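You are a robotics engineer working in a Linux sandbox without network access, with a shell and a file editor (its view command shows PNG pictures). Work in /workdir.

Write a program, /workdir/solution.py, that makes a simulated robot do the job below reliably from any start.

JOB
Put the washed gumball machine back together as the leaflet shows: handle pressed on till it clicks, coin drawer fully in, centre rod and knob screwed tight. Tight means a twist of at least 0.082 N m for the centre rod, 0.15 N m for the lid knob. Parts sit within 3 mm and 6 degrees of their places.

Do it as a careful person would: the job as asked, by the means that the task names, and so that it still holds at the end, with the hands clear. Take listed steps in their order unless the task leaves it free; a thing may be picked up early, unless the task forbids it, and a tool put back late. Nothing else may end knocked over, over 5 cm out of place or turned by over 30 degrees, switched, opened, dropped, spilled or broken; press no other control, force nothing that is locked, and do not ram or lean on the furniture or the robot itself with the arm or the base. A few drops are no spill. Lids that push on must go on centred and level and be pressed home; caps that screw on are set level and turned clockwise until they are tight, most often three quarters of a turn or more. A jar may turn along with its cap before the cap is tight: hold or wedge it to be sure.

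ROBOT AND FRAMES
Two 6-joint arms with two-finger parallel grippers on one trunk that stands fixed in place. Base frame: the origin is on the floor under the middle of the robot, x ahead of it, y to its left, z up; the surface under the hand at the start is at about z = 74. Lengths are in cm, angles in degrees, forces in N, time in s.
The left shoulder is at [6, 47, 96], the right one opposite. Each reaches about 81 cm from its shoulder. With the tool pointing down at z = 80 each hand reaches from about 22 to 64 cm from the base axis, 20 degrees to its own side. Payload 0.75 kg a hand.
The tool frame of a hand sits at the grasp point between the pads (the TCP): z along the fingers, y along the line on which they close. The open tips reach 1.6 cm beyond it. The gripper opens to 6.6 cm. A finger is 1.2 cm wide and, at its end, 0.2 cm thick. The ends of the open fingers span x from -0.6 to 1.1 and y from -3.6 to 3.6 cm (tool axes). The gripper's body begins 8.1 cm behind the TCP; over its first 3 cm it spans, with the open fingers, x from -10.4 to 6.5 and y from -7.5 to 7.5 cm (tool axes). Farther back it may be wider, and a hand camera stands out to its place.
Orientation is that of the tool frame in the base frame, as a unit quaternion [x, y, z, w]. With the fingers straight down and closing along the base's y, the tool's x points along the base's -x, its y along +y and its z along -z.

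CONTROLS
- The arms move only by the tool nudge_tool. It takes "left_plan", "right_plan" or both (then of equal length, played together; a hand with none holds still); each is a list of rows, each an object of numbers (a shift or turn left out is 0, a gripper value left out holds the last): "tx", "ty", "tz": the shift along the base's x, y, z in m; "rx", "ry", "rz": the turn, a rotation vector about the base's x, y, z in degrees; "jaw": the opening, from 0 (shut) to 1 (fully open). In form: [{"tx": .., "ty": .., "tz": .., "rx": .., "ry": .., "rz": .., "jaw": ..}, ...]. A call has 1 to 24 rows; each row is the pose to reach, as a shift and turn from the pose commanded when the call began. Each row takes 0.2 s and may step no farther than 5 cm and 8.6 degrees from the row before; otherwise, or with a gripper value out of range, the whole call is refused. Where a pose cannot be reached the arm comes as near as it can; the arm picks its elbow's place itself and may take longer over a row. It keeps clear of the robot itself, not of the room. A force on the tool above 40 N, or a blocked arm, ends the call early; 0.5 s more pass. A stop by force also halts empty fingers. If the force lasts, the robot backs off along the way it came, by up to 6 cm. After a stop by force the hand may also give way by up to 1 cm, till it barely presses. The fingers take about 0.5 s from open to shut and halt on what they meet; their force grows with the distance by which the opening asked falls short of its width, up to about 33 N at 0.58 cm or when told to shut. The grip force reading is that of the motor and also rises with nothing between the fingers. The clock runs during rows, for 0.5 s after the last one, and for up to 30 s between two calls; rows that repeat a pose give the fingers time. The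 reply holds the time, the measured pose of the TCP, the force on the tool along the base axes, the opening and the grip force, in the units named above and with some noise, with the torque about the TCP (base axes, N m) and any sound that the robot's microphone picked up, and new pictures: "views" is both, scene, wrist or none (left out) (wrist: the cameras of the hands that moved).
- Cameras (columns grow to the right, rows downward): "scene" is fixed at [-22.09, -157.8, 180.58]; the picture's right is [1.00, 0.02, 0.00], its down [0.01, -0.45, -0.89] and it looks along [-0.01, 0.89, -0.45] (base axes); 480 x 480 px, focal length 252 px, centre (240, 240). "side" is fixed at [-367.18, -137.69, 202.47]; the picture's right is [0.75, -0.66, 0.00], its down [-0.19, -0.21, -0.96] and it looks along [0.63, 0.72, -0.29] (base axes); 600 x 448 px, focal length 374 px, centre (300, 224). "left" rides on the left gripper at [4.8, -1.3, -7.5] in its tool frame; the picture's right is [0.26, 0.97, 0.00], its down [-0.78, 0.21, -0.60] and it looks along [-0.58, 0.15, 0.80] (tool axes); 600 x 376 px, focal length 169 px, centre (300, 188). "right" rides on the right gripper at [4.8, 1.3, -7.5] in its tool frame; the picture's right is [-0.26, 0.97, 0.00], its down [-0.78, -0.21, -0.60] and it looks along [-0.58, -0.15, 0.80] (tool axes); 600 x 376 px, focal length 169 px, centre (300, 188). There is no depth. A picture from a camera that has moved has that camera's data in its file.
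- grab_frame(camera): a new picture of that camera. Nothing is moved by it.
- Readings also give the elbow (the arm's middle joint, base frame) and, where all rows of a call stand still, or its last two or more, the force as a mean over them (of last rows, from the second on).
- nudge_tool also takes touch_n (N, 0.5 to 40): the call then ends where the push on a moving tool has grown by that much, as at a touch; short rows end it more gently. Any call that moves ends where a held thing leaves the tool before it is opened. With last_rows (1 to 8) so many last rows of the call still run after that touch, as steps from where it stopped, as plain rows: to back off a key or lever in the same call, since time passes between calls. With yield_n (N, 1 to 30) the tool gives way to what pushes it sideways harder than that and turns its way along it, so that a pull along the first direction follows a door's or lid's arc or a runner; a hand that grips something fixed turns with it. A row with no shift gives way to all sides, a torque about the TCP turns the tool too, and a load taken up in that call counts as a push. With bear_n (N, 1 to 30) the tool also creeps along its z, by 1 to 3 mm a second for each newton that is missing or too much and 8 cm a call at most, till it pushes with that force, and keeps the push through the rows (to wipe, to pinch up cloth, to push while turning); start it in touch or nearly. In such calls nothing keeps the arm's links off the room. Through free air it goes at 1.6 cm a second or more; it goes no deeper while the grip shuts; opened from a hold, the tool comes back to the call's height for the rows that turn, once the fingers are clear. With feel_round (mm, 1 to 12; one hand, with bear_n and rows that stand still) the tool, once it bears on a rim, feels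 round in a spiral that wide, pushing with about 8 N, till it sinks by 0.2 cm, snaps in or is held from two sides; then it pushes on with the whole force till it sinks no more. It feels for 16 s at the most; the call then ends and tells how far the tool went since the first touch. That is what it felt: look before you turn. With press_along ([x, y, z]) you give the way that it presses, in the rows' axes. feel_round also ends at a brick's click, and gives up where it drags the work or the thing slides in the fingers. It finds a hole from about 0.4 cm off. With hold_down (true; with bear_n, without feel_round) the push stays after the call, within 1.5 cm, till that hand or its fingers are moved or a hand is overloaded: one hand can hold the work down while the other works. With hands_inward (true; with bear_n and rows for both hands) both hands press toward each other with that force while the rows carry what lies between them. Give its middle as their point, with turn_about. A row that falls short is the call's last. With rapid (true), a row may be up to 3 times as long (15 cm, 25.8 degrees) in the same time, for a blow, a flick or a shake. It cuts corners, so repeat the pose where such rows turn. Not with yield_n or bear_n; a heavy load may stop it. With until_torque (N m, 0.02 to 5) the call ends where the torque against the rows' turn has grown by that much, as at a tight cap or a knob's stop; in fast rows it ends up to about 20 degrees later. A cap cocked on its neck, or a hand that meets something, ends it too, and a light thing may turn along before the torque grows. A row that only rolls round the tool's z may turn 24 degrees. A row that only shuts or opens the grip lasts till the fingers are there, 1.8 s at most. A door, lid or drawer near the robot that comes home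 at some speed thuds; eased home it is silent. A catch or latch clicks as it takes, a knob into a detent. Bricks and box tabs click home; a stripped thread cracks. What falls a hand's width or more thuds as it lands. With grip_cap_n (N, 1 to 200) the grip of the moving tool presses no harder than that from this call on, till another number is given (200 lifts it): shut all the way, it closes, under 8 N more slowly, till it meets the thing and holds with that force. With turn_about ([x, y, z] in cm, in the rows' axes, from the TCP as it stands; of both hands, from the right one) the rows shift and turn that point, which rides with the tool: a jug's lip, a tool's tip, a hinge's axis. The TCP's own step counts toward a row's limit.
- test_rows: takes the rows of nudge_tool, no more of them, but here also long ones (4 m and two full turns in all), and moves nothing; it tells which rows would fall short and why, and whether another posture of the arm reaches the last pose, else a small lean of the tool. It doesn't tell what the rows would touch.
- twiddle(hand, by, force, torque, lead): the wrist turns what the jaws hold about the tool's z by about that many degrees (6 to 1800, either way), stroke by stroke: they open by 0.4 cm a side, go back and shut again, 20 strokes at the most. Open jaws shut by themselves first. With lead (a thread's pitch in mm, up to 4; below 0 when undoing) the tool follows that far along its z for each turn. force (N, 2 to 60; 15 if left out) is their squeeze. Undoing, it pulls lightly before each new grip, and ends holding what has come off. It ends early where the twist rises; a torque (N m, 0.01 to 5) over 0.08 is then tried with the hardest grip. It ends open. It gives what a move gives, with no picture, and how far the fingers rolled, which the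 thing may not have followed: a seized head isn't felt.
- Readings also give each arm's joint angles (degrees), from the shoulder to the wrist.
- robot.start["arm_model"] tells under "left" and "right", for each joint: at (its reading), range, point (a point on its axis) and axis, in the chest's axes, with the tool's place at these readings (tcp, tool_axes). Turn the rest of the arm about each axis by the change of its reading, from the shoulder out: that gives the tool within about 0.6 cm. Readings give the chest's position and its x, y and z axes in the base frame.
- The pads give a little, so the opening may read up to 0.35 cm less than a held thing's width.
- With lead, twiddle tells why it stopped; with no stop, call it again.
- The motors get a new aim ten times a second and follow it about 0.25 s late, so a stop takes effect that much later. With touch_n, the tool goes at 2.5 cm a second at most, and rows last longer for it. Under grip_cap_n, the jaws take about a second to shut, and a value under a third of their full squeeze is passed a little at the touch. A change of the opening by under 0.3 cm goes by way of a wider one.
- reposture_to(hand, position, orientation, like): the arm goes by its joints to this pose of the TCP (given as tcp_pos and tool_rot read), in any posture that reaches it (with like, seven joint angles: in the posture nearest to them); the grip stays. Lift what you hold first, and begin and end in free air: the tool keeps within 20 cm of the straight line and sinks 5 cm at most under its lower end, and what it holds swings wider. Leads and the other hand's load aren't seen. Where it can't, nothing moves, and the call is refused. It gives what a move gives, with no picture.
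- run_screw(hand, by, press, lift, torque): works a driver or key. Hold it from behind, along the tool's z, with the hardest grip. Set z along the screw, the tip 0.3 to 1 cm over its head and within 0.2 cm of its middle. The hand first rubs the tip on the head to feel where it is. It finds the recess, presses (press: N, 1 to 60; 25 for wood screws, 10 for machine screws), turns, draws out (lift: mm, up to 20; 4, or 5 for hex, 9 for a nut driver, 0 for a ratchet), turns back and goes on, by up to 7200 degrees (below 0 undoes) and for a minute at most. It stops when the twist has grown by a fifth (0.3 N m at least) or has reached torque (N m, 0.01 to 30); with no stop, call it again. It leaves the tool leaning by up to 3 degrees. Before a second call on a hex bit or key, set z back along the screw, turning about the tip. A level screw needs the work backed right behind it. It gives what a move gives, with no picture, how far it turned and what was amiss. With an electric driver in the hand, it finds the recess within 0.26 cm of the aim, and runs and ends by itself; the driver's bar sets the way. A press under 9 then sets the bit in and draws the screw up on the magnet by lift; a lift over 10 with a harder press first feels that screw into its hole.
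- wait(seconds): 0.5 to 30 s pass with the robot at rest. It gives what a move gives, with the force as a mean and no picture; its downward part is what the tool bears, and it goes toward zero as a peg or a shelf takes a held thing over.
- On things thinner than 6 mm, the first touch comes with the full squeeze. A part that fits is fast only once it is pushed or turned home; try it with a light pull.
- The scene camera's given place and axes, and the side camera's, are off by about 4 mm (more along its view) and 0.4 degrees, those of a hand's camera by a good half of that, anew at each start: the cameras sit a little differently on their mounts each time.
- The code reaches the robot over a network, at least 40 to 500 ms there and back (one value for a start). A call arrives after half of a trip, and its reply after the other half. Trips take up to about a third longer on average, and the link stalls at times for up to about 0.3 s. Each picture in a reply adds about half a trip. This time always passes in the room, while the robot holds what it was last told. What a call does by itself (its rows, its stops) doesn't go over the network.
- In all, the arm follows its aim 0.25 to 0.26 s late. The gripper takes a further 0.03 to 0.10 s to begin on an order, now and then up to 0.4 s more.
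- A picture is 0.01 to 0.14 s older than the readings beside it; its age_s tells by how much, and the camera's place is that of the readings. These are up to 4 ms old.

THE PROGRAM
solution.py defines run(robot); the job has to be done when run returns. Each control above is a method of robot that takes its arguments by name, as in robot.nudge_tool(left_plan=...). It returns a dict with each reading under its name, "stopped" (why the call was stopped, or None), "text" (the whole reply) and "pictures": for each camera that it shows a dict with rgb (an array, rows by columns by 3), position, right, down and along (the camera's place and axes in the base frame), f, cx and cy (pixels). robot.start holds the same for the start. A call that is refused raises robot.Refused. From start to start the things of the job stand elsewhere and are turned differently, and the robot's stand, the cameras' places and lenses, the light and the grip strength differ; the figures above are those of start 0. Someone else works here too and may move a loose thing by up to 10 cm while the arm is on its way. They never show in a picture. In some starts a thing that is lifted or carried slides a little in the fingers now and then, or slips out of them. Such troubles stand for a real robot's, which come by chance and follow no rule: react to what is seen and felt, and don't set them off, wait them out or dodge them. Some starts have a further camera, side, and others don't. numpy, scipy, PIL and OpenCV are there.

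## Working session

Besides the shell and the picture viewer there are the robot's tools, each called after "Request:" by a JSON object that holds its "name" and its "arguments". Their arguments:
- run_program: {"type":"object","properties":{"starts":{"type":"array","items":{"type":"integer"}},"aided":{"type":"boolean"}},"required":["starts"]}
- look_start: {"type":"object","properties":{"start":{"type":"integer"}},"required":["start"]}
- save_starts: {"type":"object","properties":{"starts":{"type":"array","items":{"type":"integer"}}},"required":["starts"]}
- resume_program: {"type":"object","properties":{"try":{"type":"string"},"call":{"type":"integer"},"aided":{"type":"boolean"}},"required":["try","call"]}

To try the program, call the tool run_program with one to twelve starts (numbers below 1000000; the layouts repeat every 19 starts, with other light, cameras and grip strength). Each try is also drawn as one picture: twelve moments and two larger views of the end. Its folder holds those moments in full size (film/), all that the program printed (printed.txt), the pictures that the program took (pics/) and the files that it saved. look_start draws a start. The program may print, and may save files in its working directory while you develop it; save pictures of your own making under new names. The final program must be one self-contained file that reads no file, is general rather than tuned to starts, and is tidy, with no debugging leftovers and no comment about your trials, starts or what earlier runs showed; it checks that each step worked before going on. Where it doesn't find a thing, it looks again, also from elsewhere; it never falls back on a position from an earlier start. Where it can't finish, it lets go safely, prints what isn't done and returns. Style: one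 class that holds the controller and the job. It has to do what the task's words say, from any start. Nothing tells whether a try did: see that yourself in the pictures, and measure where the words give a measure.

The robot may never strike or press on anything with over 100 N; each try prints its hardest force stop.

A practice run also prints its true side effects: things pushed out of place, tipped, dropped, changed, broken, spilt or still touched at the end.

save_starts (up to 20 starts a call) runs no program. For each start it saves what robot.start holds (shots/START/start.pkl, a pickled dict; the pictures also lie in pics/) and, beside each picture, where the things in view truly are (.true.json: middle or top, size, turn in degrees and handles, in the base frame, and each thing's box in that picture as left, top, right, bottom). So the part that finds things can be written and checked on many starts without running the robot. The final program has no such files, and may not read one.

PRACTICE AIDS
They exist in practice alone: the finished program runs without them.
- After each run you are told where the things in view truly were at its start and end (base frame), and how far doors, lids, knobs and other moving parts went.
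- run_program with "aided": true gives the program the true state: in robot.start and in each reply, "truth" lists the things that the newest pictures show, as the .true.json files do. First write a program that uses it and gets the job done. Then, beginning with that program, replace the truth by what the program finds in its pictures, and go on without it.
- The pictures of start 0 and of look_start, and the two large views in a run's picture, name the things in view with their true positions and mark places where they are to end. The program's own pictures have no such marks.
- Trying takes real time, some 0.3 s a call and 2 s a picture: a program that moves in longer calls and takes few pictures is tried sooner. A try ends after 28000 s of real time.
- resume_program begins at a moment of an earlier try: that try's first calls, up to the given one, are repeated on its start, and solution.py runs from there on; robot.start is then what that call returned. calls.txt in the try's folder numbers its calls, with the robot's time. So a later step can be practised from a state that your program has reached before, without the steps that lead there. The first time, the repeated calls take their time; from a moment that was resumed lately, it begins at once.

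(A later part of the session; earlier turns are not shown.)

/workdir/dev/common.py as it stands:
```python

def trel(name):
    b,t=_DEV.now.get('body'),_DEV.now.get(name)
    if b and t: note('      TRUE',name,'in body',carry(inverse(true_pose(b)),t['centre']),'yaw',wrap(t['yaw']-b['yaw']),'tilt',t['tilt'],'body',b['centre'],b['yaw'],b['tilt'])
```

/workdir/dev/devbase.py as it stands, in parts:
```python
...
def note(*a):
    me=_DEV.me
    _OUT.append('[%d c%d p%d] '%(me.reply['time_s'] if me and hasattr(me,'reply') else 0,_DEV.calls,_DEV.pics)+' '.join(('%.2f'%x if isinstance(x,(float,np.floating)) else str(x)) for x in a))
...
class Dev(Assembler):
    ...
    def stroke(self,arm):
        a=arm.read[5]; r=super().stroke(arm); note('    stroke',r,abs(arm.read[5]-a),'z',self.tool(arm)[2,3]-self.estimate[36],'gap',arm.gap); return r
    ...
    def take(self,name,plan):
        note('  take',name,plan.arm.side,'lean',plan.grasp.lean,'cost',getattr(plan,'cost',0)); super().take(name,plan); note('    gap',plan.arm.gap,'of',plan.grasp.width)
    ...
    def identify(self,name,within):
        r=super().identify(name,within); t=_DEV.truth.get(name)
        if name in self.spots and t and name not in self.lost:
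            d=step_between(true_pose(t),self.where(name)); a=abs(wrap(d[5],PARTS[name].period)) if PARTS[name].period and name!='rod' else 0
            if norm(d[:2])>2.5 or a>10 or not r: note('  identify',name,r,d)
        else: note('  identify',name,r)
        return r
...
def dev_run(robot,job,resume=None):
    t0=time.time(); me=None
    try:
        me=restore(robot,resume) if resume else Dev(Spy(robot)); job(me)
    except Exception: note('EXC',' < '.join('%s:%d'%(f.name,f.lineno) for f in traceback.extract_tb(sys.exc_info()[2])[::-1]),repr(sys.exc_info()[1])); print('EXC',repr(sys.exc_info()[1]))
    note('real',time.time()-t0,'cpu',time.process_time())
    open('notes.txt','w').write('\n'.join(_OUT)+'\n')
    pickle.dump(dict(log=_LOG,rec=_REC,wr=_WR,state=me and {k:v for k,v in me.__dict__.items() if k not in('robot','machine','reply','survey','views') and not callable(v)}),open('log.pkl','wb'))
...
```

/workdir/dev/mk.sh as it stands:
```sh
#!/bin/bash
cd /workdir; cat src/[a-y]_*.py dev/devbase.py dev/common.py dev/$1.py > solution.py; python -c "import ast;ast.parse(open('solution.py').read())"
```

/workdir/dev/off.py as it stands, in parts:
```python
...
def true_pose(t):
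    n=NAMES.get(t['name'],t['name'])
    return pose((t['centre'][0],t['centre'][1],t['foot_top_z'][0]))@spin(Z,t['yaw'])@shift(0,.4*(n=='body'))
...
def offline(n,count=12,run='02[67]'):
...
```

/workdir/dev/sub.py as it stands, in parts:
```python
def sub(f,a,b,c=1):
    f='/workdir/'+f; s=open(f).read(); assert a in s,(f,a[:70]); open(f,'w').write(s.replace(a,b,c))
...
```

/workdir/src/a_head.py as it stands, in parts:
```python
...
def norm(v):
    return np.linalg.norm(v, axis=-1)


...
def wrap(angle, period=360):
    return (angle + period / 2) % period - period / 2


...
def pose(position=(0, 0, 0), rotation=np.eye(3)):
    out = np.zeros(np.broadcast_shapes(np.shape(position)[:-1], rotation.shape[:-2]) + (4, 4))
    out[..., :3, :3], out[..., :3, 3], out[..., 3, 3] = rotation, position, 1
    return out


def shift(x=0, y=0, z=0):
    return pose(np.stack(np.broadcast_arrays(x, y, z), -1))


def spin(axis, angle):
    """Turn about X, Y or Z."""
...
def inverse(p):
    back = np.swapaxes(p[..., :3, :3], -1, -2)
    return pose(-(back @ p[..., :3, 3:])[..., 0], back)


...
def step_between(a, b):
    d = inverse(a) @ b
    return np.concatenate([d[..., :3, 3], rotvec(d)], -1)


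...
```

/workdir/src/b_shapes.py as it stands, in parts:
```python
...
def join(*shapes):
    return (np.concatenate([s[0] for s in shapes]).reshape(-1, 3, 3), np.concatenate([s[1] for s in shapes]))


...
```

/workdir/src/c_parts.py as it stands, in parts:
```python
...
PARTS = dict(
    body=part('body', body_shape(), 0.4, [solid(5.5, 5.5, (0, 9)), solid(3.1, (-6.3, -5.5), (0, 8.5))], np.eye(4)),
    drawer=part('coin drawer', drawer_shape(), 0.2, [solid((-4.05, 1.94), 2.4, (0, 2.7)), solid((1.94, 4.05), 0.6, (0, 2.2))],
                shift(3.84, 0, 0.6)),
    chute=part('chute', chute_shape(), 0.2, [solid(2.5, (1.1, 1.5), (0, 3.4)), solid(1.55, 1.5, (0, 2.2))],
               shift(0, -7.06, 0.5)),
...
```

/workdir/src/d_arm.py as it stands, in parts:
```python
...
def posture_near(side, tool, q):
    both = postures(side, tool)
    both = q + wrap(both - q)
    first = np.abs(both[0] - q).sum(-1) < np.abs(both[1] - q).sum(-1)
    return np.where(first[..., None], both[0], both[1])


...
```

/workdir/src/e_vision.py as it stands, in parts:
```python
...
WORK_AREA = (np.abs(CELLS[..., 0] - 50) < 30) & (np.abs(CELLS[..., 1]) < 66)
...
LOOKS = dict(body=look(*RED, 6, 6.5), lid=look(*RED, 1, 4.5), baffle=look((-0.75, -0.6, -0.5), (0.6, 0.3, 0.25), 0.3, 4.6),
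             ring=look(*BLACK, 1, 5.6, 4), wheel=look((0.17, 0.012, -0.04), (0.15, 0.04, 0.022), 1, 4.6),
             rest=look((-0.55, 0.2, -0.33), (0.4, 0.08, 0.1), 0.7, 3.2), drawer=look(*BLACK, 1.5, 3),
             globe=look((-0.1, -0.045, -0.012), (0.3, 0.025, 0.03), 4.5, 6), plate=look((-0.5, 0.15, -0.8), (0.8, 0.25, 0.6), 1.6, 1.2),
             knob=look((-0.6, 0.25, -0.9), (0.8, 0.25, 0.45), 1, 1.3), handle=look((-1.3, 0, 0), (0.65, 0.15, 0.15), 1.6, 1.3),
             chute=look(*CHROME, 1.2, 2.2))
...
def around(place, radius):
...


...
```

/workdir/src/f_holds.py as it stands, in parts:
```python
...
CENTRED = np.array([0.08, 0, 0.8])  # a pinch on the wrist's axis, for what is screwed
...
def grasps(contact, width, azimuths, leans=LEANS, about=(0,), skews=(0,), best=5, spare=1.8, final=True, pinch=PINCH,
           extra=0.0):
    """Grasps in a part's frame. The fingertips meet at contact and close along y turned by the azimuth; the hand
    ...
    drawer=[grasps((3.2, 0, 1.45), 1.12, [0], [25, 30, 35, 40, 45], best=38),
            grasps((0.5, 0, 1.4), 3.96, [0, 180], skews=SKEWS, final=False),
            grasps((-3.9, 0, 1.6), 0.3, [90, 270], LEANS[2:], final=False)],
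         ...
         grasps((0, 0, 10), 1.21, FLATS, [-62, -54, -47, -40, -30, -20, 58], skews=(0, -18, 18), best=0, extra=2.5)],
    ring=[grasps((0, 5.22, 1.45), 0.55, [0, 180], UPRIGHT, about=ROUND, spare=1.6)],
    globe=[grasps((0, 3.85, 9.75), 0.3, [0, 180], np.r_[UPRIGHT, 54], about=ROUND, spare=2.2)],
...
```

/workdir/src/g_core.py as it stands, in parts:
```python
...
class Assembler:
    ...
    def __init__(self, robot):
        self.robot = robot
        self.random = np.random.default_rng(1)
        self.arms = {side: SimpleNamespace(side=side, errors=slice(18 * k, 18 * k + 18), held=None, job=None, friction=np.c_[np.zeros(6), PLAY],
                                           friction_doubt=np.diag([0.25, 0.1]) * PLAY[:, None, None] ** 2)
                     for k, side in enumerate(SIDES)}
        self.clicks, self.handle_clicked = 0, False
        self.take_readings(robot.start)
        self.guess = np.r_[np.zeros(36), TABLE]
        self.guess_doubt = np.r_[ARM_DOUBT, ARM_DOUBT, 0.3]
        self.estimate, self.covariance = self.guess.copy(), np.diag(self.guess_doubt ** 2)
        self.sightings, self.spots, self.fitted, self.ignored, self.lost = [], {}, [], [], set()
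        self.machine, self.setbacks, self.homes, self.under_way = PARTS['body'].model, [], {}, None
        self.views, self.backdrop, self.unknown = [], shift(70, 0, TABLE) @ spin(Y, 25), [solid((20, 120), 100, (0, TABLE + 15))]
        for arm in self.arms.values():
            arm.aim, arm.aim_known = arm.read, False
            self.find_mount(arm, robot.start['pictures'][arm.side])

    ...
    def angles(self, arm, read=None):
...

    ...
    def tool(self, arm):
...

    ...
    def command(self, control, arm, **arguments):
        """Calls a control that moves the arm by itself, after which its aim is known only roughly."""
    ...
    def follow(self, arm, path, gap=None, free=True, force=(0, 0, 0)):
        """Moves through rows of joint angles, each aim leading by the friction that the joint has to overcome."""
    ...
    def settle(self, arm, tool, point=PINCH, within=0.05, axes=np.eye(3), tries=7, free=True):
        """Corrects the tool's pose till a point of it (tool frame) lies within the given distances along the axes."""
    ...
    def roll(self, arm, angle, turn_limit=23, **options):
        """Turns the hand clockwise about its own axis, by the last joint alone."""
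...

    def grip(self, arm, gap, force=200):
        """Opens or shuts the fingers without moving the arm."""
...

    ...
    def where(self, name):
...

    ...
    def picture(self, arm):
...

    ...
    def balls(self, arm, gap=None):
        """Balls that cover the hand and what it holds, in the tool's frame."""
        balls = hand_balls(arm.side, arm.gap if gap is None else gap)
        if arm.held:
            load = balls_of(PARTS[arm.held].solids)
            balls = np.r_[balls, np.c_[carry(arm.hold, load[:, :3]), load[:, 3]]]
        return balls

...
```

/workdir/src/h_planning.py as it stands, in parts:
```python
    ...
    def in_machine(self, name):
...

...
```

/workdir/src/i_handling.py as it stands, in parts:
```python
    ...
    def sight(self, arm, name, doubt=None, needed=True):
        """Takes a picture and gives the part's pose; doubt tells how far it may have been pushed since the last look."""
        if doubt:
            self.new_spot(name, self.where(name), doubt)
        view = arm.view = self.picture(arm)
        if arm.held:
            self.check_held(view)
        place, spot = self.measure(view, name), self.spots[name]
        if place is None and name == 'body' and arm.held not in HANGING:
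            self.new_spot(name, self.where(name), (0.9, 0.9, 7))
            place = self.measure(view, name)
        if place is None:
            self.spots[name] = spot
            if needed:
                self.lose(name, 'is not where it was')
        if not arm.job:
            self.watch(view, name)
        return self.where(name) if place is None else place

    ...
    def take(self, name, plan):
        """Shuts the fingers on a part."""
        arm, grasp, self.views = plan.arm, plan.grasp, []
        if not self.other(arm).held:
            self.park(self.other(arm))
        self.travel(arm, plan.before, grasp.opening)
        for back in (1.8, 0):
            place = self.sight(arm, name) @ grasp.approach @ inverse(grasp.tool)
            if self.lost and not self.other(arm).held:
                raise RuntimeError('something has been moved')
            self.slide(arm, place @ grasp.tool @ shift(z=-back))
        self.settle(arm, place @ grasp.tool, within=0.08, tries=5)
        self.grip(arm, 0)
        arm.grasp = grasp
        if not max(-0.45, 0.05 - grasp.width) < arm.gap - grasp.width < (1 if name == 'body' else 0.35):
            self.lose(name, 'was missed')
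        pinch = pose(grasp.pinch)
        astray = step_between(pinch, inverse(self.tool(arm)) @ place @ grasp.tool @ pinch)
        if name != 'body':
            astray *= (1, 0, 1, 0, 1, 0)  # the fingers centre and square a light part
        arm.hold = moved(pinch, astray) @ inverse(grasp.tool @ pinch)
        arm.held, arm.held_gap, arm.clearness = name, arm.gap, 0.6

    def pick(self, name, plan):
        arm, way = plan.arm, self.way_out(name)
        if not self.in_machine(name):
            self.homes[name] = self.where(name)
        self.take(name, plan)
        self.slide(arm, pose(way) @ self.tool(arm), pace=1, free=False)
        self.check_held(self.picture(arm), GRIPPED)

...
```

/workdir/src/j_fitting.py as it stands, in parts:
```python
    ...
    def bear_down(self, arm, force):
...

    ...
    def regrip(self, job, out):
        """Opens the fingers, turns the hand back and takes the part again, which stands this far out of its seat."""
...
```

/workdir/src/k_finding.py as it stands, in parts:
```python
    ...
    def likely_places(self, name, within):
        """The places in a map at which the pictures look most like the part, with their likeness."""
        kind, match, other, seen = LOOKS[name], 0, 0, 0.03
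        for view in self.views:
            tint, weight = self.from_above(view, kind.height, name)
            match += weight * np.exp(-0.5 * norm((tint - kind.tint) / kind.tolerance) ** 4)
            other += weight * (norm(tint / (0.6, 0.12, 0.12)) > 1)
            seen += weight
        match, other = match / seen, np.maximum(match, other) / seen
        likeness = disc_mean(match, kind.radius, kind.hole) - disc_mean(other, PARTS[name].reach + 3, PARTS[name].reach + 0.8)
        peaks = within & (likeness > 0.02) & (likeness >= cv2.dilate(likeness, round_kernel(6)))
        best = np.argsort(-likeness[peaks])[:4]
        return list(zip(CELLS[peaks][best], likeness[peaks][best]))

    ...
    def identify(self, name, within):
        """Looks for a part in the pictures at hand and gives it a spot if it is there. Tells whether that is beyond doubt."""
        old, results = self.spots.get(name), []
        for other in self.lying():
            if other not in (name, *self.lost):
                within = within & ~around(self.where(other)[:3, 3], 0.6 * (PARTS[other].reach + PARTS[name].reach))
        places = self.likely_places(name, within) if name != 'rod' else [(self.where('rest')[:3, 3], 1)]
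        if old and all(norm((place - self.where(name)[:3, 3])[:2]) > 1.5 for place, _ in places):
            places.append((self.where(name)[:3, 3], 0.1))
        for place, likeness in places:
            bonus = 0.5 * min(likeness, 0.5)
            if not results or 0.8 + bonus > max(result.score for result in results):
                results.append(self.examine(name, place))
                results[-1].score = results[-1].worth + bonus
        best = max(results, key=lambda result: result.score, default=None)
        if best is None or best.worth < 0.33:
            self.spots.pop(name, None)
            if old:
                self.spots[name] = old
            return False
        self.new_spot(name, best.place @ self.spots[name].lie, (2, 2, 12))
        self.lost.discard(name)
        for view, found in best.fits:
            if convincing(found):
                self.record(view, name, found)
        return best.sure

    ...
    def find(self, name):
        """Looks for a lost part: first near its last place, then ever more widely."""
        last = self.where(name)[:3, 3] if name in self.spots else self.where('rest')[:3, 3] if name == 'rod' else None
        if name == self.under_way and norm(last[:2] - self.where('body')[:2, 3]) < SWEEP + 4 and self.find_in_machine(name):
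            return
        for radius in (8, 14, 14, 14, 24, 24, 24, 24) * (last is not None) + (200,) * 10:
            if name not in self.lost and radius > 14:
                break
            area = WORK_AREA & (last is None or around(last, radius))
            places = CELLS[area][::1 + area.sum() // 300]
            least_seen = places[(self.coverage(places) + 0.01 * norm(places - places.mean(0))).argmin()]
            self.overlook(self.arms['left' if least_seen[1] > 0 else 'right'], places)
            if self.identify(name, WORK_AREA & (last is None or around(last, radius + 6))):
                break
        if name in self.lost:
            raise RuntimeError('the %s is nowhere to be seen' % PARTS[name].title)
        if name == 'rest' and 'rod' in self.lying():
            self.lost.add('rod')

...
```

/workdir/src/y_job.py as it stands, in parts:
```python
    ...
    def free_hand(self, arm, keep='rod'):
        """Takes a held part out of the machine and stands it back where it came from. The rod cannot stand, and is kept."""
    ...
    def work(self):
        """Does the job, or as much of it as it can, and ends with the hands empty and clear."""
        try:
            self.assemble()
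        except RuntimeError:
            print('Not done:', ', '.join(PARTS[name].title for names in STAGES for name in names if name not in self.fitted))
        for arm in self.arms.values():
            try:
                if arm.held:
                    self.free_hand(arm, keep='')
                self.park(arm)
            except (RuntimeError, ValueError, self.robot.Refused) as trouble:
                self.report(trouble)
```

View /tmp/a.png

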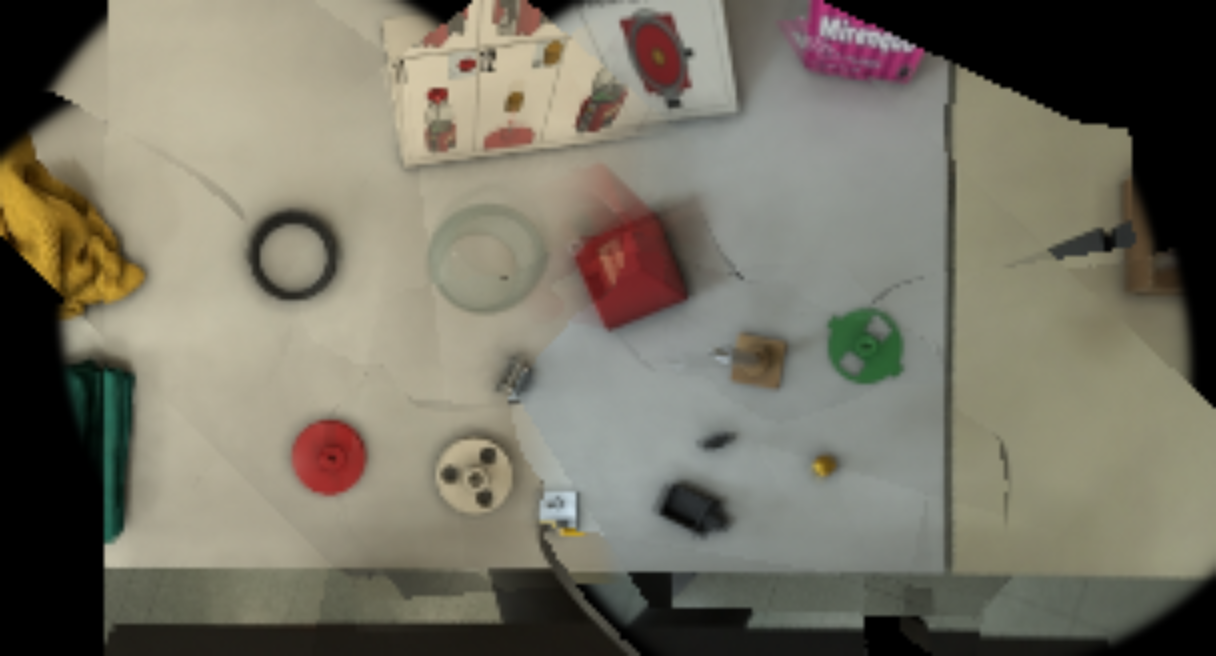

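```bash
cd /workdir && export OMP_NUM_THREADS=1 && cat dev/sub.py && cat > /tmp/e.py <<'E'
exec(open('/workdir/dev/sub.py').read())
sub('f_holds',"grasps((0.5, 0, 1.4), 3.96,","grasps((-1.2, 0, 1.4), 3.96,")
sub('f_holds',"grasps((0, 5.22, 1.45), 0.55,","grasps((0, 5.24, 1.5), 0.45,")
sub('i_handling',"(1 if name == 'body' else 0.35):","(0.8 if name in ('body', 'ring') else 0.35):")
sub('i_handling',"""light part
""","""light part
        if name == 'ring':
            astray[1] = np.sign(inverse(grasp.tool)[1, 3]) * min(grasp.width - arm.gap, 0) / 2  # a finger may rest on its ledge
""")
sub('k_finding',"""        match, other = match / seen, np.maximum(match, other) / seen
""","""        match, other = match / seen, np.maximum(3 * match, other) / seen
""")
sub('k_finding',"""        if old and all(""","""        if old and within[around(self.where(name)[:3, 3], 1)].any() and all(""")
sub('k_finding',"""        for radius in (8, 14,""","""        allowed = WORK_AREA & (sum(around(place, 5) for other, place in self.absences if other == name) < 2)
        for radius in (8, 14,""")
sub('k_finding',"self.identify(name, WORK_AREA & (last","self.identify(name, allowed & (last")
sub('k_finding',"""        if name in self.lost:
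            raise""","""        if name in self.lost:
            self.absences = []
            raise""")
sub('i_handling',"""            if needed:
""","""            if needed:
                self.absences += [(name, self.where(name)[:3, 3])] * (name not in self.homes and name != 'body')
""")
sub('i_handling',"""        if not self.in_machine(name):
            self.homes[name] = self.where(name)
        self.take(name, plan)
""","""        home = self.homes.get(name) if self.in_machine(name) else self.where(name)
        self.take(name, plan)
        self.homes[name] = home
""")
sub('g_core',"self.machine, self.setbacks, self.homes, self.under_way = PARTS['body'].model, [], {}, None","self.machine, self.setbacks, self.absences, self.homes, self.under_way = PARTS['body'].model, [], [], {}, None")
sub('y_job',"""                if arm.held:
                    self.free_hand(arm, keep='')
""","""                self.free_hand(arm, keep='')
""")
E
python /tmp/e.py; cat > dev/t_find.py <<'E'
exec(open('/workdir/dev/off.py').read())
import warnings; warnings.simplefilter('ignore')
class W(Off):
    def examine(s,*a):
        r=super().examine(*a); s.results.append(r); return r
for d in sorted(sum((glob.glob('/workdir/runs/'+a) for a in sys.argv[1:]),[])):
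    run,n=d.split('/')[-1].split('_start'); me,T=offline(int(n),run=run); me.__class__=W; out=[]
    for k in list(LOOKS)+['rod']:
        me.results=[]; ok=(k!='rod' or 'rest' in me.spots) and me.identify(k,WORK_AREA)
        if k not in T: out.append('%s:(not in view)%s'%(k,ok)); continue
        d=step_between(true_pose(T[k]),me.where(k)) if k in me.spots else np.full(6,99); a=abs(wrap(d[5],PARTS[k].period)) if PARTS[k].period else 0
        R=sorted(me.results,key=lambda r:-r.score); bad=norm(d[:2])>4 or (a>12 and k!='rod')
        if bad or not ok or (len(R)>1 and R[1].score>R[0].score-.15):
            out.append('%s%s%s:%s'%('!!'*bool(bad),k,'?'*(not ok),'/'.join('%.2f,%.2f'%(r.worth,r.score) for r in R[:2])))
    print(run,n,' | '.join(out),flush=True)
E
(python dev/t_find.py '028*' '026*' > /tmp/o1.txt 2>&1 &  python dev/t_find.py '027*' > /tmp/o2.txt 2>&1; wait); cat /tmp/o1.txt /tmp/o2.txt
```

```text
def sub(f,a,b,c=1):
    f='/workdir/'+f; s=open(f).read(); assert a in s,(f,a[:70]); open(f,'w').write(s.replace(a,b,c))
def cut(f,a,b,new):
    f='/workdir/'+f; s=open(f).read(); i=s.index(a); j=s.index(b,i+1) if b else len(s); open(f,'w').write(s[:i]+new+s[j:])
Still running in the background as job /tmp/bash_jobs.1000/741930f4f5f5 (pid 8338).Traceback (most recent call last):
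  File "/tmp/e.py", line 2, in <module>
    sub('f_holds',"grasps((0.5, 0, 1.4), 3.96,","grasps((-1.2, 0, 1.4), 3.96,")
    ~~~^^^^^^^^^^^^^^^^^^^^^^^^^^^^^^^^^^^^^^^^^^^^^^^^^^^^^^^^^^^^^^^^^^^^^^^^
  File "<string>", line 2, in sub
FileNotFoundError: [Errno 2] No such file or directory: '/workdir/f_holds'
```

```bash
cd /workdir && kill -- -$(cat /tmp/bash_jobs.1000/741930f4f5f5/pid); cat /tmp/o1.txt /tmp/o2.txt; cat > dev/sub.py <<'E'
def _p(f): return '/workdir/'+f if '/' in f else '/workdir/src/%s.py'%f
def sub(f,a,b,c=1):
    f=_p(f); s=open(f).read(); assert a in s,(f,a[:70]); open(f,'w').write(s.replace(a,b,c))
def cut(f,a,b,new):
    f=_p(f); s=open(f).read(); i=s.index(a); j=s.index(b,i+1) if b else len(s); open(f,'w').write(s[:i]+new+s[j:])
E
python /tmp/e.py && echo ok; ls -d runs/02[67]* | tr '\n' ' '
```

```text
026 19 
026 20 knob:0.59,0.84/0.45,0.70
026 21 plate?:0.54,0.79/0.38,0.63
026 22 knob:0.55,0.80/0.43,0.68
026 23 body?:0.34,0.39/0.34,0.38 | knob?:0.44,0.69/0.41,0.60
026 24 
026 25 
026 26 knob:0.52,0.77/0.43,0.68
027 29 globe?:0.43,0.68
027 30 globe?:0.39,0.64/0.13,0.14
027 31 
027 32 
027 33 knob:0.54,0.79/0.44,0.69
027 34 knob?:0.44,0.69/0.35,0.60
027 35 
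027 36 handle:0.50,0.75/0.47,0.72
ok
runs/026_start19 runs/026_start20 runs/026_start21 runs/026_start22 runs/026_start23 runs/026_start24 runs/026_start25 runs/026_start26 runs/026_start27 runs/026_start28 runs/027_start29 runs/027_start30 runs/027_start31 runs/027_start32 runs/027_start33 runs/027_start34 runs/027_start35 runs/027_start36 runs/027_start37 
```

```bash
cd /workdir && export OMP_NUM_THREADS=1 && cat > dev/x11.py <<'E'

class Knob(Dev):
    def yaw(self,arm):
        self.picture(arm); t=_DEV.now
        return '%d(%d)'%(wrap(t['knob']['yaw']-t['body']['yaw']-self.y0),t['body']['yaw']) if 'knob' in t and 'body' in t else '?'
    def ladder(self,arm,steps,way=1):
        out=[]
        for torque in steps:
            a=arm.read[5]; ran=self.roll(arm,20*way,1.0,until_torque=torque); m=-np.array(self.reply[arm.side+'_moment'])@self.tool(arm)[:3,2]
            self.bear_down(arm,0); out.append('%.2f%s r%.1f m%.2f y%s'%(torque,'ran' if ran else '',abs(arm.read[5]-a),m,self.yaw(arm)))
            if ran: break
        note('EXP ladder',way,' | '.join(out))
    def screw(self,job):
        if job.name=='rod': return super().screw(job)
        arm=job.arm; self.y0=0
        for strokes in range(1,12):
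            self.regrip(job,max(.5-.085*strokes,0)); self.bear_down(arm,3)
            if not self.stroke(arm): break
        self.regrip(job,0); self.picture(arm); t=_DEV.now; self.y0=t['knob']['yaw']-t['body']['yaw']
        note('EXP grip',self.reply[arm.side+'_grasp_force'],'gap',arm.gap,'body',t['body']['yaw'])
        self.ladder(arm,(.1,.13,.16,.19,.22,.26,.3))
        for label,limit,press in (('slow',1.5,0),('mid',8,0),('fast',23,0),('press',4,10)):
            self.regrip(job,0); self.bear_down(arm,press); self.roll(arm,46,limit); m=-np.array(self.reply[arm.side+'_moment'])@self.tool(arm)[:3,2]
            note('EXP',label,self.yaw(arm),'m',m,'gap',arm.gap)
        self.regrip(job,0); arm.held=None; self.grip(arm,arm.gap+1.3); mid=CENTRED+X*.29
        self.settle(arm,self.tool(arm)@shift(x=-.29),CENTRED,(.06,.06,.12),tries=4); self.grip(arm,0)
        path=[self.angles(arm)]
        for t in self.tool(arm)@pose(mid)@spin(Z,np.arange(2,41,2.))@pose(-mid): path.append(posture_near(arm.side,t,path[-1]))
        self.follow(arm,np.array(path[1:]),free=False); note('EXP midtip',self.yaw(arm),'gap',arm.gap)
        self.regrip(job,0); self.ladder(arm,(.13,.16,.19,.22,.26,.3))
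        self.regrip(job,0); arm.held=None
        self.command('twiddle',arm,hand=arm.side,by=60,force=60,torque=.35,lead=1); note('EXP twiddle',self.yaw(arm))
        self.follow(arm,self.angles(arm)[None],free=False)
        self.regrip(job,0); self.roll(arm,0); self.bear_down(arm,0)
        arm.held=None; self.grip(arm,arm.gap+1.3); self.roll(arm,60); self.grip(arm,0)
        self.ladder(arm,(.07,.1,.13,.16,.19,.22,.26),-1)
Dev=Knob
def run(robot): dev_run(robot,lambda me:me.work())
E
dev/mk.sh x11; python dev/names.py; nohup python dev/t_find.py '028*' '026*' '027*' > /tmp/o1.txt 2>&1 &
```

```text
unused globals {'area', 'run', 'true_backdrop', 'checkpoint', 'rays'}
unused methods {'from_truth', '__getattr__'}
```

Request:
{"name": "run_program", "arguments": {"starts": [0,1,2,3,5,7,8,9,10,11], "aided": true}}

```text
start 0: the program ran to its end; ended at 1790 s after 947 calls; force stops 3, the hardest at 40 N; side effects: none; picture: runs/029_start0/film.png
truly, at the start (base frame, cm): gumball machine body middle [43.9, -4.8, 78.5], turned -8.0 degrees; coin drawer middle [36.2, -29.2, 75.3], turned -167.0 degrees; gumball chute middle [62.3, 0.1, 75.7], turned 102.0 degrees; coin plate middle [45.8, -16.7, 74.8], turned -74.0 degrees; dispensing wheel middle [36.5, 14.1, 75.0], turned -152.0 degrees; baffle plate middle [61.0, -30.3, 74.7], turned 98.0 degrees; globe ring middle [58.9, 29.9, 74.8], turned 136.0 degrees; gumball globe middle [55.9, 14.1, 79.0], turned 1.0 degrees; globe lid middle [37.7, 40.3, 75.1], turned 162.0 degrees; turning handle middle [62.7, -18.0, 75.2], turned 129.0 degrees; centre rod middle [47.3, -26.9, 81.9], turned -68.0 degrees; rod rest middle [47.3, -26.9, 75.5], turned -68.0 degrees
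truly, at the end (base frame, cm): gumball machine body middle [33.3, -10.6, 78.5], turned -116.0 degrees; coin drawer middle [36.9, 2.8, 75.3], turned -4.0 degrees; gumball chute middle [62.3, 0.1, 75.7], turned 102.0 degrees; coin plate middle [45.8, -16.9, 74.8], turned -69.0 degrees; dispensing wheel middle [36.5, 14.1, 75.0], turned -152.0 degrees; baffle plate middle [61.0, -30.3, 74.7], turned 98.0 degrees; globe ring middle [58.9, 29.9, 74.8], turned 136.0 degrees; gumball globe middle [53.8, 44.7, 79.0], turned 57.0 degrees; globe lid middle [37.7, 40.3, 75.1], turned 162.0 degrees; turning handle middle [62.7, -18.0, 75.2], turned 129.0 degrees; centre rod middle [47.3, -26.9, 81.9], turned -68.0 degrees; lid knob middle [53.7, -7.2, 74.9], turned 40.0 degrees
T949 the coin drawer does not go in
T974 the coin drawer is not where it was
T1132 no grasp takes the coin drawer into the machine
T1245 no grasp takes the coin drawer into the machine
T1372 no grasp takes the coin drawer into the machine
T1536 no grasp takes the coin drawer into the machine
T1657 no grasp takes the coin drawer into the machine
T1778 no grasp takes the coin drawer into the machine
Not done: coin drawer, chute, coin plate, handle, dispensing wheel, baffle plate, centre rod, globe ring, globe, lid, lid knob

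start 1: the program ran to its end; ended at 1690 s after 840 calls; force stops 0; side effects: none; picture: runs/029_start1/film.png
truly, at the start (base frame, cm): gumball machine body middle [40.5, 5.6, 78.5], turned -139.0 degrees; coin drawer middle [43.8, -11.2, 75.3], turned -169.0 degrees; gumball chute middle [55.4, 6.7, 75.7], turned 26.0 degrees; coin plate middle [29.6, -19.0, 74.8], turned 173.0 degrees; dispensing wheel middle [30.7, 28.6, 75.0], turned 9.0 degrees; baffle plate middle [52.1, -28.1, 74.7], turned 128.0 degrees; globe ring middle [59.6, 44.6, 74.8], turned -105.0 degrees; gumball globe middle [60.3, 19.7, 79.0], turned -74.0 degrees; globe lid middle [44.7, 28.4, 75.1], turned -75.0 degrees; turning handle middle [36.1, -14.9, 75.2], turned 62.0 degrees; centre rod middle [62.7, -7.6, 81.9], turned -98.0 degrees; lid knob middle [35.2, -34.6, 74.9], turned 117.0 degrees
truly, at the end (base frame, cm): gumball machine body middle [34.4, -3.7, 78.5], turned 27.0 degrees; coin drawer middle [38.3, -1.2, 75.9], turned 27.0 degrees; gumball chute middle [37.3, -9.6, 76.3], turned 27.0 degrees; coin plate middle [37.0, -9.1, 80.4], turned 27.0 degrees; dispensing wheel middle [34.1, -3.3, 81.2], turned 146.0 degrees; baffle plate middle [34.1, -3.3, 82.9], turned -153.0 degrees; globe ring middle [34.3, -3.3, 83.4], turned 173.0 degrees; gumball globe middle [34.2, -3.4, 88.3], turned -108.0 degrees; globe lid middle [34.1, -3.4, 93.7], turned -36.0 degrees; turning handle middle [37.5, -10.0, 79.5], turned -153.0 degrees; centre rod middle [34.2, -3.3, 88.6], turned -23.0 degrees; lid knob middle [34.2, -3.3, 95.8], turned -119.0 degrees

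start 2: the program ran to its end; ended at 1932 s after 880 calls; force stops 0; side effects: none; picture: runs/029_start2/film.png
truly, at the start (base frame, cm): gumball machine body middle [52.5, -7.6, 78.5], turned 176.0 degrees; coin drawer middle [34.9, -23.4, 75.3], turned -155.0 degrees; gumball chute middle [42.8, 4.5, 75.7], turned 168.0 degrees; coin plate middle [51.6, -34.2, 74.8], turned -101.0 degrees; dispensing wheel middle [38.4, 18.4, 75.0], turned -48.0 degrees; baffle plate middle [65.7, -37.3, 74.7], turned -76.0 degrees; globe ring middle [70.0, 36.7, 74.8], turned -174.0 degrees; gumball globe middle [57.0, 18.3, 79.0], turned 69.0 degrees; globe lid middle [47.9, 40.5, 75.1], turned 68.0 degrees; turning handle middle [44.8, 9.3, 75.2], turned -10.0 degrees; centre rod middle [53.4, -20.3, 81.9], turned -102.0 degrees; lid knob middle [37.5, -5.5, 74.9], turned -42.0 degrees; rod rest middle [53.4, -20.3, 75.5], turned -102.0 degrees
truly, at the end (base frame, cm): gumball machine body middle [34.3, -4.8, 78.5], turned -128.0 degrees; coin drawer middle [32.2, -8.1, 75.9], turned -128.0 degrees; gumball chute middle [29.0, -0.8, 76.3], turned -128.0 degrees; coin plate middle [29.5, -1.2, 80.4], turned -128.0 degrees; dispensing wheel middle [34.6, -5.1, 81.2], turned -128.0 degrees; baffle plate middle [34.6, -5.0, 82.9], turned 52.0 degrees; globe ring middle [34.6, -5.0, 83.4], turned 118.0 degrees; gumball globe middle [34.6, -4.9, 88.3], turned 19.0 degrees; globe lid middle [34.6, -4.9, 93.7], turned 102.0 degrees; turning handle middle [28.6, -0.5, 79.5], turned -128.0 degrees; centre rod middle [34.6, -5.0, 88.6], turned 41.0 degrees; lid knob middle [34.6, -5.0, 95.8], turned -12.0 degrees; folded teal t-shirt middle [42.1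, 64.0, 77.1], turned -89.0 degrees

start 3: the program ran to its end; ended at 1128 s after 461 calls; force stops 0; side effects: none; picture: runs/029_start3/film.png
truly, at the start (base frame, cm): gumball machine body middle [58.3, -2.9, 78.5], turned 112.0 degrees; coin drawer middle [28.8, -11.1, 75.3], turned -115.0 degrees; gumball chute middle [45.0, 11.5, 75.7], turned -28.0 degrees; coin plate middle [28.5, 6.0, 74.8], turned 90.0 degrees; dispensing wheel middle [33.1, 16.6, 75.0], turned 86.0 degrees; baffle plate middle [49.2, -32.0, 74.7], turned 53.0 degrees; globe ring middle [60.1, 39.3, 74.8], turned 108.0 degrees; gumball globe middle [58.5, 16.1, 79.0], turned 136.0 degrees; globe lid middle [35.2, 34.7, 75.1], turned -46.0 degrees; turning handle middle [37.1, -13.6, 75.2], turned -69.0 degrees; centre rod middle [47.2, -18.8, 81.9], turned -100.0 degrees; lid knob middle [34.3, -26.8, 74.9], turned -132.0 degrees; rod rest middle [47.2, -18.8, 75.5], turned -100.0 degrees
truly, at the end (base frame, cm): gumball machine body middle [31.8, -2.4, 78.5], turned 149.0 degrees; coin drawer middle [27.6, -0.3, 75.9], turned 148.0 degrees; gumball chute middle [35.3, 3.3, 76.3], turned 149.0 degrees; coin plate middle [34.9, 2.8, 80.4], turned 149.0 degrees; dispensing wheel middle [33.1, 16.6, 75.0], turned 86.0 degrees; baffle plate middle [49.2, -32.0, 74.7], turned 53.0 degrees; globe ring middle [60.1, 39.3, 74.8], turned 108.0 degrees; gumball globe middle [44.8, 47.1, 79.0], turned -51.0 degrees; globe lid middle [35.2, 34.7, 75.1], turned -46.0 degrees; turning handle middle [36.9, -13.8, 75.2], turned -54.0 degrees; centre rod middle [47.2, -18.8, 81.9], turned -100.0 degrees; lid knob middle [34.3, -26.8, 74.9], turned -132.0 degrees
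T791 the handle is not where it was
T823 the handle was missed
T878 the handle was missed
T919 the handle was missed
T967 the handle was missed
T1021 the handle is not where it was
T1066 the handle was missed
T1115 the handle was missed
Not done: handle, dispensing wheel, baffle plate, centre rod, globe ring, globe, lid, lid knob

start 5: the program ran to its end; ended at 2998 s after 1514 calls; force stops 0; side effects: none; picture: runs/029_start5/film.png
truly, at the start (base frame, cm): gumball machine body middle [45.8, -15.0, 78.5], turned -55.0 degrees; coin drawer middle [40.5, -33.9, 75.3], turned -99.0 degrees; gumball chute middle [60.3, 17.6, 75.7], turned 134.0 degrees; coin plate middle [33.2, -20.6, 74.8], turned 99.0 degrees; dispensing wheel middle [42.2, 6.5, 75.0], turned -4.0 degrees; baffle plate middle [69.2, -45.0, 74.7], turned 177.0 degrees; globe ring middle [51.3, 34.2, 74.8], turned 179.0 degrees; gumball globe middle [57.5, 5.9, 79.0], turned 173.0 degrees; globe lid middle [36.5, 20.6, 75.1], turned -120.0 degrees; turning handle middle [39.0, -43.3, 75.2], turned -104.0 degrees; centre rod middle [66.4, -22.1, 81.9], turned -74.0 degrees; lid knob middle [52.5, -48.3, 74.9], turned 160.0 degrees
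truly, at the end (base frame, cm): gumball machine body middle [36.3, -6.8, 78.5], turned 16.0 degrees; coin drawer middle [40.0, -5.3, 75.9], turned 16.0 degrees; gumball chute middle [38.2, -13.1, 76.3], turned 16.0 degrees; coin plate middle [38.0, -12.5, 80.4], turned 16.0 degrees; dispensing wheel middle [36.3, -6.3, 81.2], turned 20.0 degrees; baffle plate middle [36.2, -6.3, 82.9], turned -164.0 degrees; globe ring middle [36.3, -6.4, 83.4], turned 74.0 degrees; gumball globe middle [36.3, -6.3, 88.3], turned 149.0 degrees; globe lid middle [36.2, -6.3, 93.7], turned 115.0 degrees; turning handle middle [38.3, -13.5, 79.5], turned 16.0 degrees; centre rod middle [36.2, -6.4, 88.6], turned 51.0 degrees; lid knob middle [36.2, -6.4, 95.8], turned -174.0 degrees; folded teal t-shirt middle [42.1, 54.0, 77.1], turned -89.0 degrees; folded teal t-shirt middle [42.0, 53.2, 75.0], turned -91.0 degrees
T617 the coin drawer does not go in
T1060 the coin drawer does not go in
T2031 the baffle plate does not go in

start 7: the program ran to its end; ended at 2257 s after 1040 calls; force stops 1, the hardest at 40 N; side effects: none; picture: runs/029_start7/film.png
truly, at the start (base frame, cm): gumball machine body middle [64.7, -9.7, 78.5], turned 76.0 degrees; coin drawer middle [41.4, -18.8, 75.3], turned -89.0 degrees; gumball chute middle [46.7, -4.0, 75.7], turned 61.0 degrees; coin plate middle [38.2, 0.0, 74.8], turned 108.0 degrees; dispensing wheel middle [35.1, 15.4, 75.0], turned -178.0 degrees; baffle plate middle [69.3, -38.7, 74.7], turned 28.0 degrees; globe ring middle [61.9, 29.8, 74.8], turned -124.0 degrees; gumball globe middle [57.3, 9.2, 79.0], turned -166.0 degrees; globe lid middle [40.3, 31.4, 75.1], turned -34.0 degrees; turning handle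 middle [33.7, -19.0, 75.2], turned 156.0 degrees; centre rod middle [61.5, -22.5, 81.9], turned -75.0 degrees; lid knob middle [53.6, -16.3, 74.9], turned 85.0 degrees
truly, at the end (base frame, cm): gumball machine body middle [32.9, -4.7, 78.5], turned -106.0 degrees; coin drawer middle [32.2, -8.5, 75.9], turned -106.0 degrees; dispensing wheel middle [33.3, -4.9, 81.2], turned -106.0 degrees; baffle plate middle [33.3, -4.8, 82.9], turned 74.0 degrees; globe ring middle [33.3, -4.9, 83.4], turned -151.0 degrees; gumball globe middle [33.3, -4.9, 88.3], turned 147.0 degrees; globe lid middle [33.4, -4.9, 93.7], turned 40.0 degrees; centre rod middle [33.3, -4.8, 88.6], turned 85.0 degrees; lid knob middle [33.3, -4.8, 95.8], turned 80.0 degrees; folded teal t-shirt middle [42.1, 59.0, 77.1], turned -89.0 degrees; folded teal t-shirt middle [42.0, 58.2, 75.0], turned -91.0 degrees
T1783 the lid knob is not where it was

start 8: the program ran to its end; ended at 1818 s after 902 calls; force stops 0; side effects: none; picture: runs/029_start8/film.png
truly, at the start (base frame, cm): gumball machine body middle [52.4, -10.8, 78.5], turned -97.0 degrees; coin drawer middle [63.4, -29.6, 75.3], turned -69.0 degrees; gumball chute middle [37.6, 11.0, 75.7], turned -22.0 degrees; coin plate middle [38.3, -7.7, 74.8], turned 154.0 degrees; dispensing wheel middle [52.5, 10.5, 75.0], turned -81.0 degrees; baffle plate middle [57.5, -42.8, 74.7], turned 176.0 degrees; globe ring middle [59.5, 31.5, 74.8], turned -114.0 degrees; gumball globe middle [74.1, 12.0, 79.0], turned 180.0 degrees; globe lid middle [45.4, 23.0, 75.1], turned -82.0 degrees; turning handle middle [52.2, -31.2, 75.2], turned -173.0 degrees; centre rod middle [74.6, -20.3, 81.9], turned -68.0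 degrees; lid knob middle [40.8, -44.7, 74.9], turned 115.0 degrees
truly, at the end (base frame, cm): gumball machine body middle [38.6, -9.5, 78.5], turned -122.0 degrees; coin drawer middle [37.0, -13.1, 75.9], turned -121.0 degrees; coin plate middle [33.5, -6.4, 80.4], turned -122.0 degrees; dispensing wheel middle [39.0, -9.8, 81.2], turned -120.0 degrees; baffle plate middle [39.0, -9.8, 82.9], turned -122.0 degrees; globe ring middle [38.9, -9.8, 83.4], turned -131.0 degrees; gumball globe middle [38.9, -9.7, 88.3], turned 116.0 degrees; globe lid middle [38.9, -9.7, 93.7], turned -26.0 degrees; centre rod middle [39.0, -9.8, 88.6], turned 143.0 degrees; lid knob middle [39.0, -9.8, 95.8], turned -119.0 degrees

start 9: the program ran to its end; ended at 1879 s after 959 calls; force stops 0; side effects: none; picture: runs/029_start9/film.png
truly, at the start (base frame, cm): gumball machine body middle [51.8, -14.8, 78.5], turned 20.0 degrees; coin drawer middle [30.9, -14.7, 75.3], turned 174.0 degrees; gumball chute middle [36.0, 2.1, 75.7], turned -116.0 degrees; coin plate middle [39.4, -49.0, 74.8], turned -129.0 degrees; dispensing wheel middle [29.0, 13.2, 75.0], turned -31.0 degrees; baffle plate middle [27.5, -39.3, 74.7], turned 106.0 degrees; globe ring middle [57.0, 18.4, 74.8], turned -18.0 degrees; gumball globe middle [58.8, 0.9, 79.0], turned 92.0 degrees; globe lid middle [36.7, 27.5, 75.1], turned -97.0 degrees; turning handle middle [27.3, -0.1, 75.2], turned 73.0 degrees; centre rod middle [37.9, -22.3, 81.9], turned -85.0 degrees; lid knob middle [51.4, -34.1, 74.9], turned 64.0 degrees; rod rest middle [37.9, -22.3, 75.5], turned -85.0 degrees
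truly, at the end (base frame, cm): gumball machine body middle [34.9, -5.8, 78.5], turned -110.0 degrees; coin drawer middle [34.0, -9.6, 75.9], turned -110.0 degrees; dispensing wheel middle [35.3, -6.0, 81.2], turned 130.0 degrees; baffle plate middle [35.3, -6.0, 82.9], turned -110.0 degrees; globe ring middle [35.3, -5.9, 83.4], turned -46.0 degrees; gumball globe middle [35.3, -6.0, 88.3], turned 87.0 degrees; globe lid middle [35.3, -6.0, 93.7], turned -28.0 degrees; centre rod middle [35.3, -6.0, 88.6], turned 162.0 degrees; lid knob middle [35.3, -6.0, 95.8], turned 80.0 degrees; folded teal t-shirt middle [32.1, 54.0, 77.1], turned -89.0 degrees; folded teal t-shirt middle [32.0, 53.2, 75.0], turned -91.0 degrees
T549 no grasp takes the handle into the machine
T699 no grasp takes the handle into the machine

start 10: the program ran to its end; ended at 1749 s after 837 calls; force stops 0; side effects: none; picture: runs/029_start10/film.png
truly, at the start (base frame, cm): gumball machine body middle [39.9, -12.9, 78.5], turned -1.0 degrees; coin drawer middle [57.6, -1.3, 75.3], turned 68.0 degrees; gumball chute middle [40.8, 26.2, 75.7], turned 79.0 degrees; coin plate middle [37.2, -30.7, 74.8], turned 47.0 degrees; dispensing wheel middle [30.4, 15.1, 75.0], turned 22.0 degrees; baffle plate middle [52.7, -32.5, 74.7], turned -36.0 degrees; globe ring middle [64.5, 38.9, 74.8], turned 112.0 degrees; gumball globe middle [54.1, 20.5, 79.0], turned -44.0 degrees; globe lid middle [37.2, 40.0, 75.1], turned -18.0 degrees; turning handle middle [26.8, 5.2, 75.2], turned -157.0 degrees; centre rod middle [53.1, -20.1, 81.9], turned -81.0 degrees; rod rest middle [53.1, -20.1, 75.5], turned -81.0 degrees
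truly, at the end (base frame, cm): gumball machine body middle [30.5, -8.0, 78.5], turned 56.0 degrees; coin drawer middle [32.4, -4.6, 75.9], turned 56.0 degrees; gumball chute middle [36.0, -11.6, 76.3], turned 56.0 degrees; coin plate middle [35.5, -11.3, 80.4], turned 56.0 degrees; dispensing wheel middle [30.2, -7.7, 81.2], turned 177.0 degrees; baffle plate middle [30.2, -7.7, 82.9], turned 56.0 degrees; globe ring middle [30.1, -7.8, 83.4], turned 64.0 degrees; gumball globe middle [30.1, -7.8, 88.3], turned -71.0 degrees; globe lid middle [30.1, -7.7, 93.7], turned 35.0 degrees; turning handle middle [36.4, -11.8, 79.5], turned 56.0 degrees; centre rod middle [30.2, -7.7, 88.6], turned -19.0 degrees; lid knob middle [30.2, -7.7, 95.8], turned -177.0 degrees

start 11: the program ran to its end; ended at 306 s after 106 calls; force stops 0; side effects: none; picture: runs/029_start11/film.png
truly, at the start (base frame, cm): gumball machine body middle [43.6, -10.3, 78.5], turned -146.0 degrees; coin drawer middle [64.4, -5.8, 75.3], turned 158.0 degrees; gumball chute middle [31.4, 8.8, 75.7], turned 72.0 degrees; coin plate middle [36.2, -30.3, 74.8], turned -11.0 degrees; dispensing wheel middle [48.2, 22.3, 75.0], turned 91.0 degrees; baffle plate middle [51.6, -32.0, 74.7], turned -150.0 degrees; globe ring middle [67.8, 43.6, 74.8], turned 154.0 degrees; gumball globe middle [63.6, 10.2, 79.0], turned 24.0 degrees; globe lid middle [37.2, 39.4, 75.1], turned 166.0 degrees; turning handle middle [37.8, 3.9, 75.2], turned -99.0 degrees; centre rod middle [58.0, -19.2, 81.9], turned -85.0 degrees; lid knob middle [70.0, -23.9, 74.9], turned -84.0 degrees
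truly, at the end (base frame, cm): gumball machine body middle [42.7, -7.5, 78.5], turned -94.0 degrees; coin drawer middle [64.4, -5.8, 75.3], turned 158.0 degrees; coin plate middle [36.2, -30.3, 74.8], turned -11.0 degrees; dispensing wheel middle [48.2, 22.3, 75.0], turned 91.0 degrees; baffle plate middle [51.6, -32.0, 74.7], turned -150.0 degrees; globe ring middle [67.8, 43.6, 74.8], turned 154.0 degrees; gumball globe middle [63.6, 10.2, 79.0], turned 24.0 degrees; globe lid middle [37.2, 39.4, 75.1], turned 166.0 degrees; turning handle middle [37.8, 3.9, 75.2], turned -99.0 degrees; centre rod middle [58.0, -19.2, 81.9], turned -85.0 degrees; lid knob middle [70.0, -23.9, 74.9], turned -84.0 degrees
T114 the body is not where it was
T228 the coin drawer is out of reach
T234 the coin drawer is out of reach
T251 the coin drawer is out of reach
T259 the coin drawer is out of reach
T265 the coin drawer is out of reach
T281 the coin drawer is out of reach
T291 the coin drawer is out of reach
T297 the coin drawer is out of reach
Not done: coin drawer, chute, coin plate, handle, dispensing wheel, baffle plate, centre rod, globe ring, globe, lid, lid knob
```

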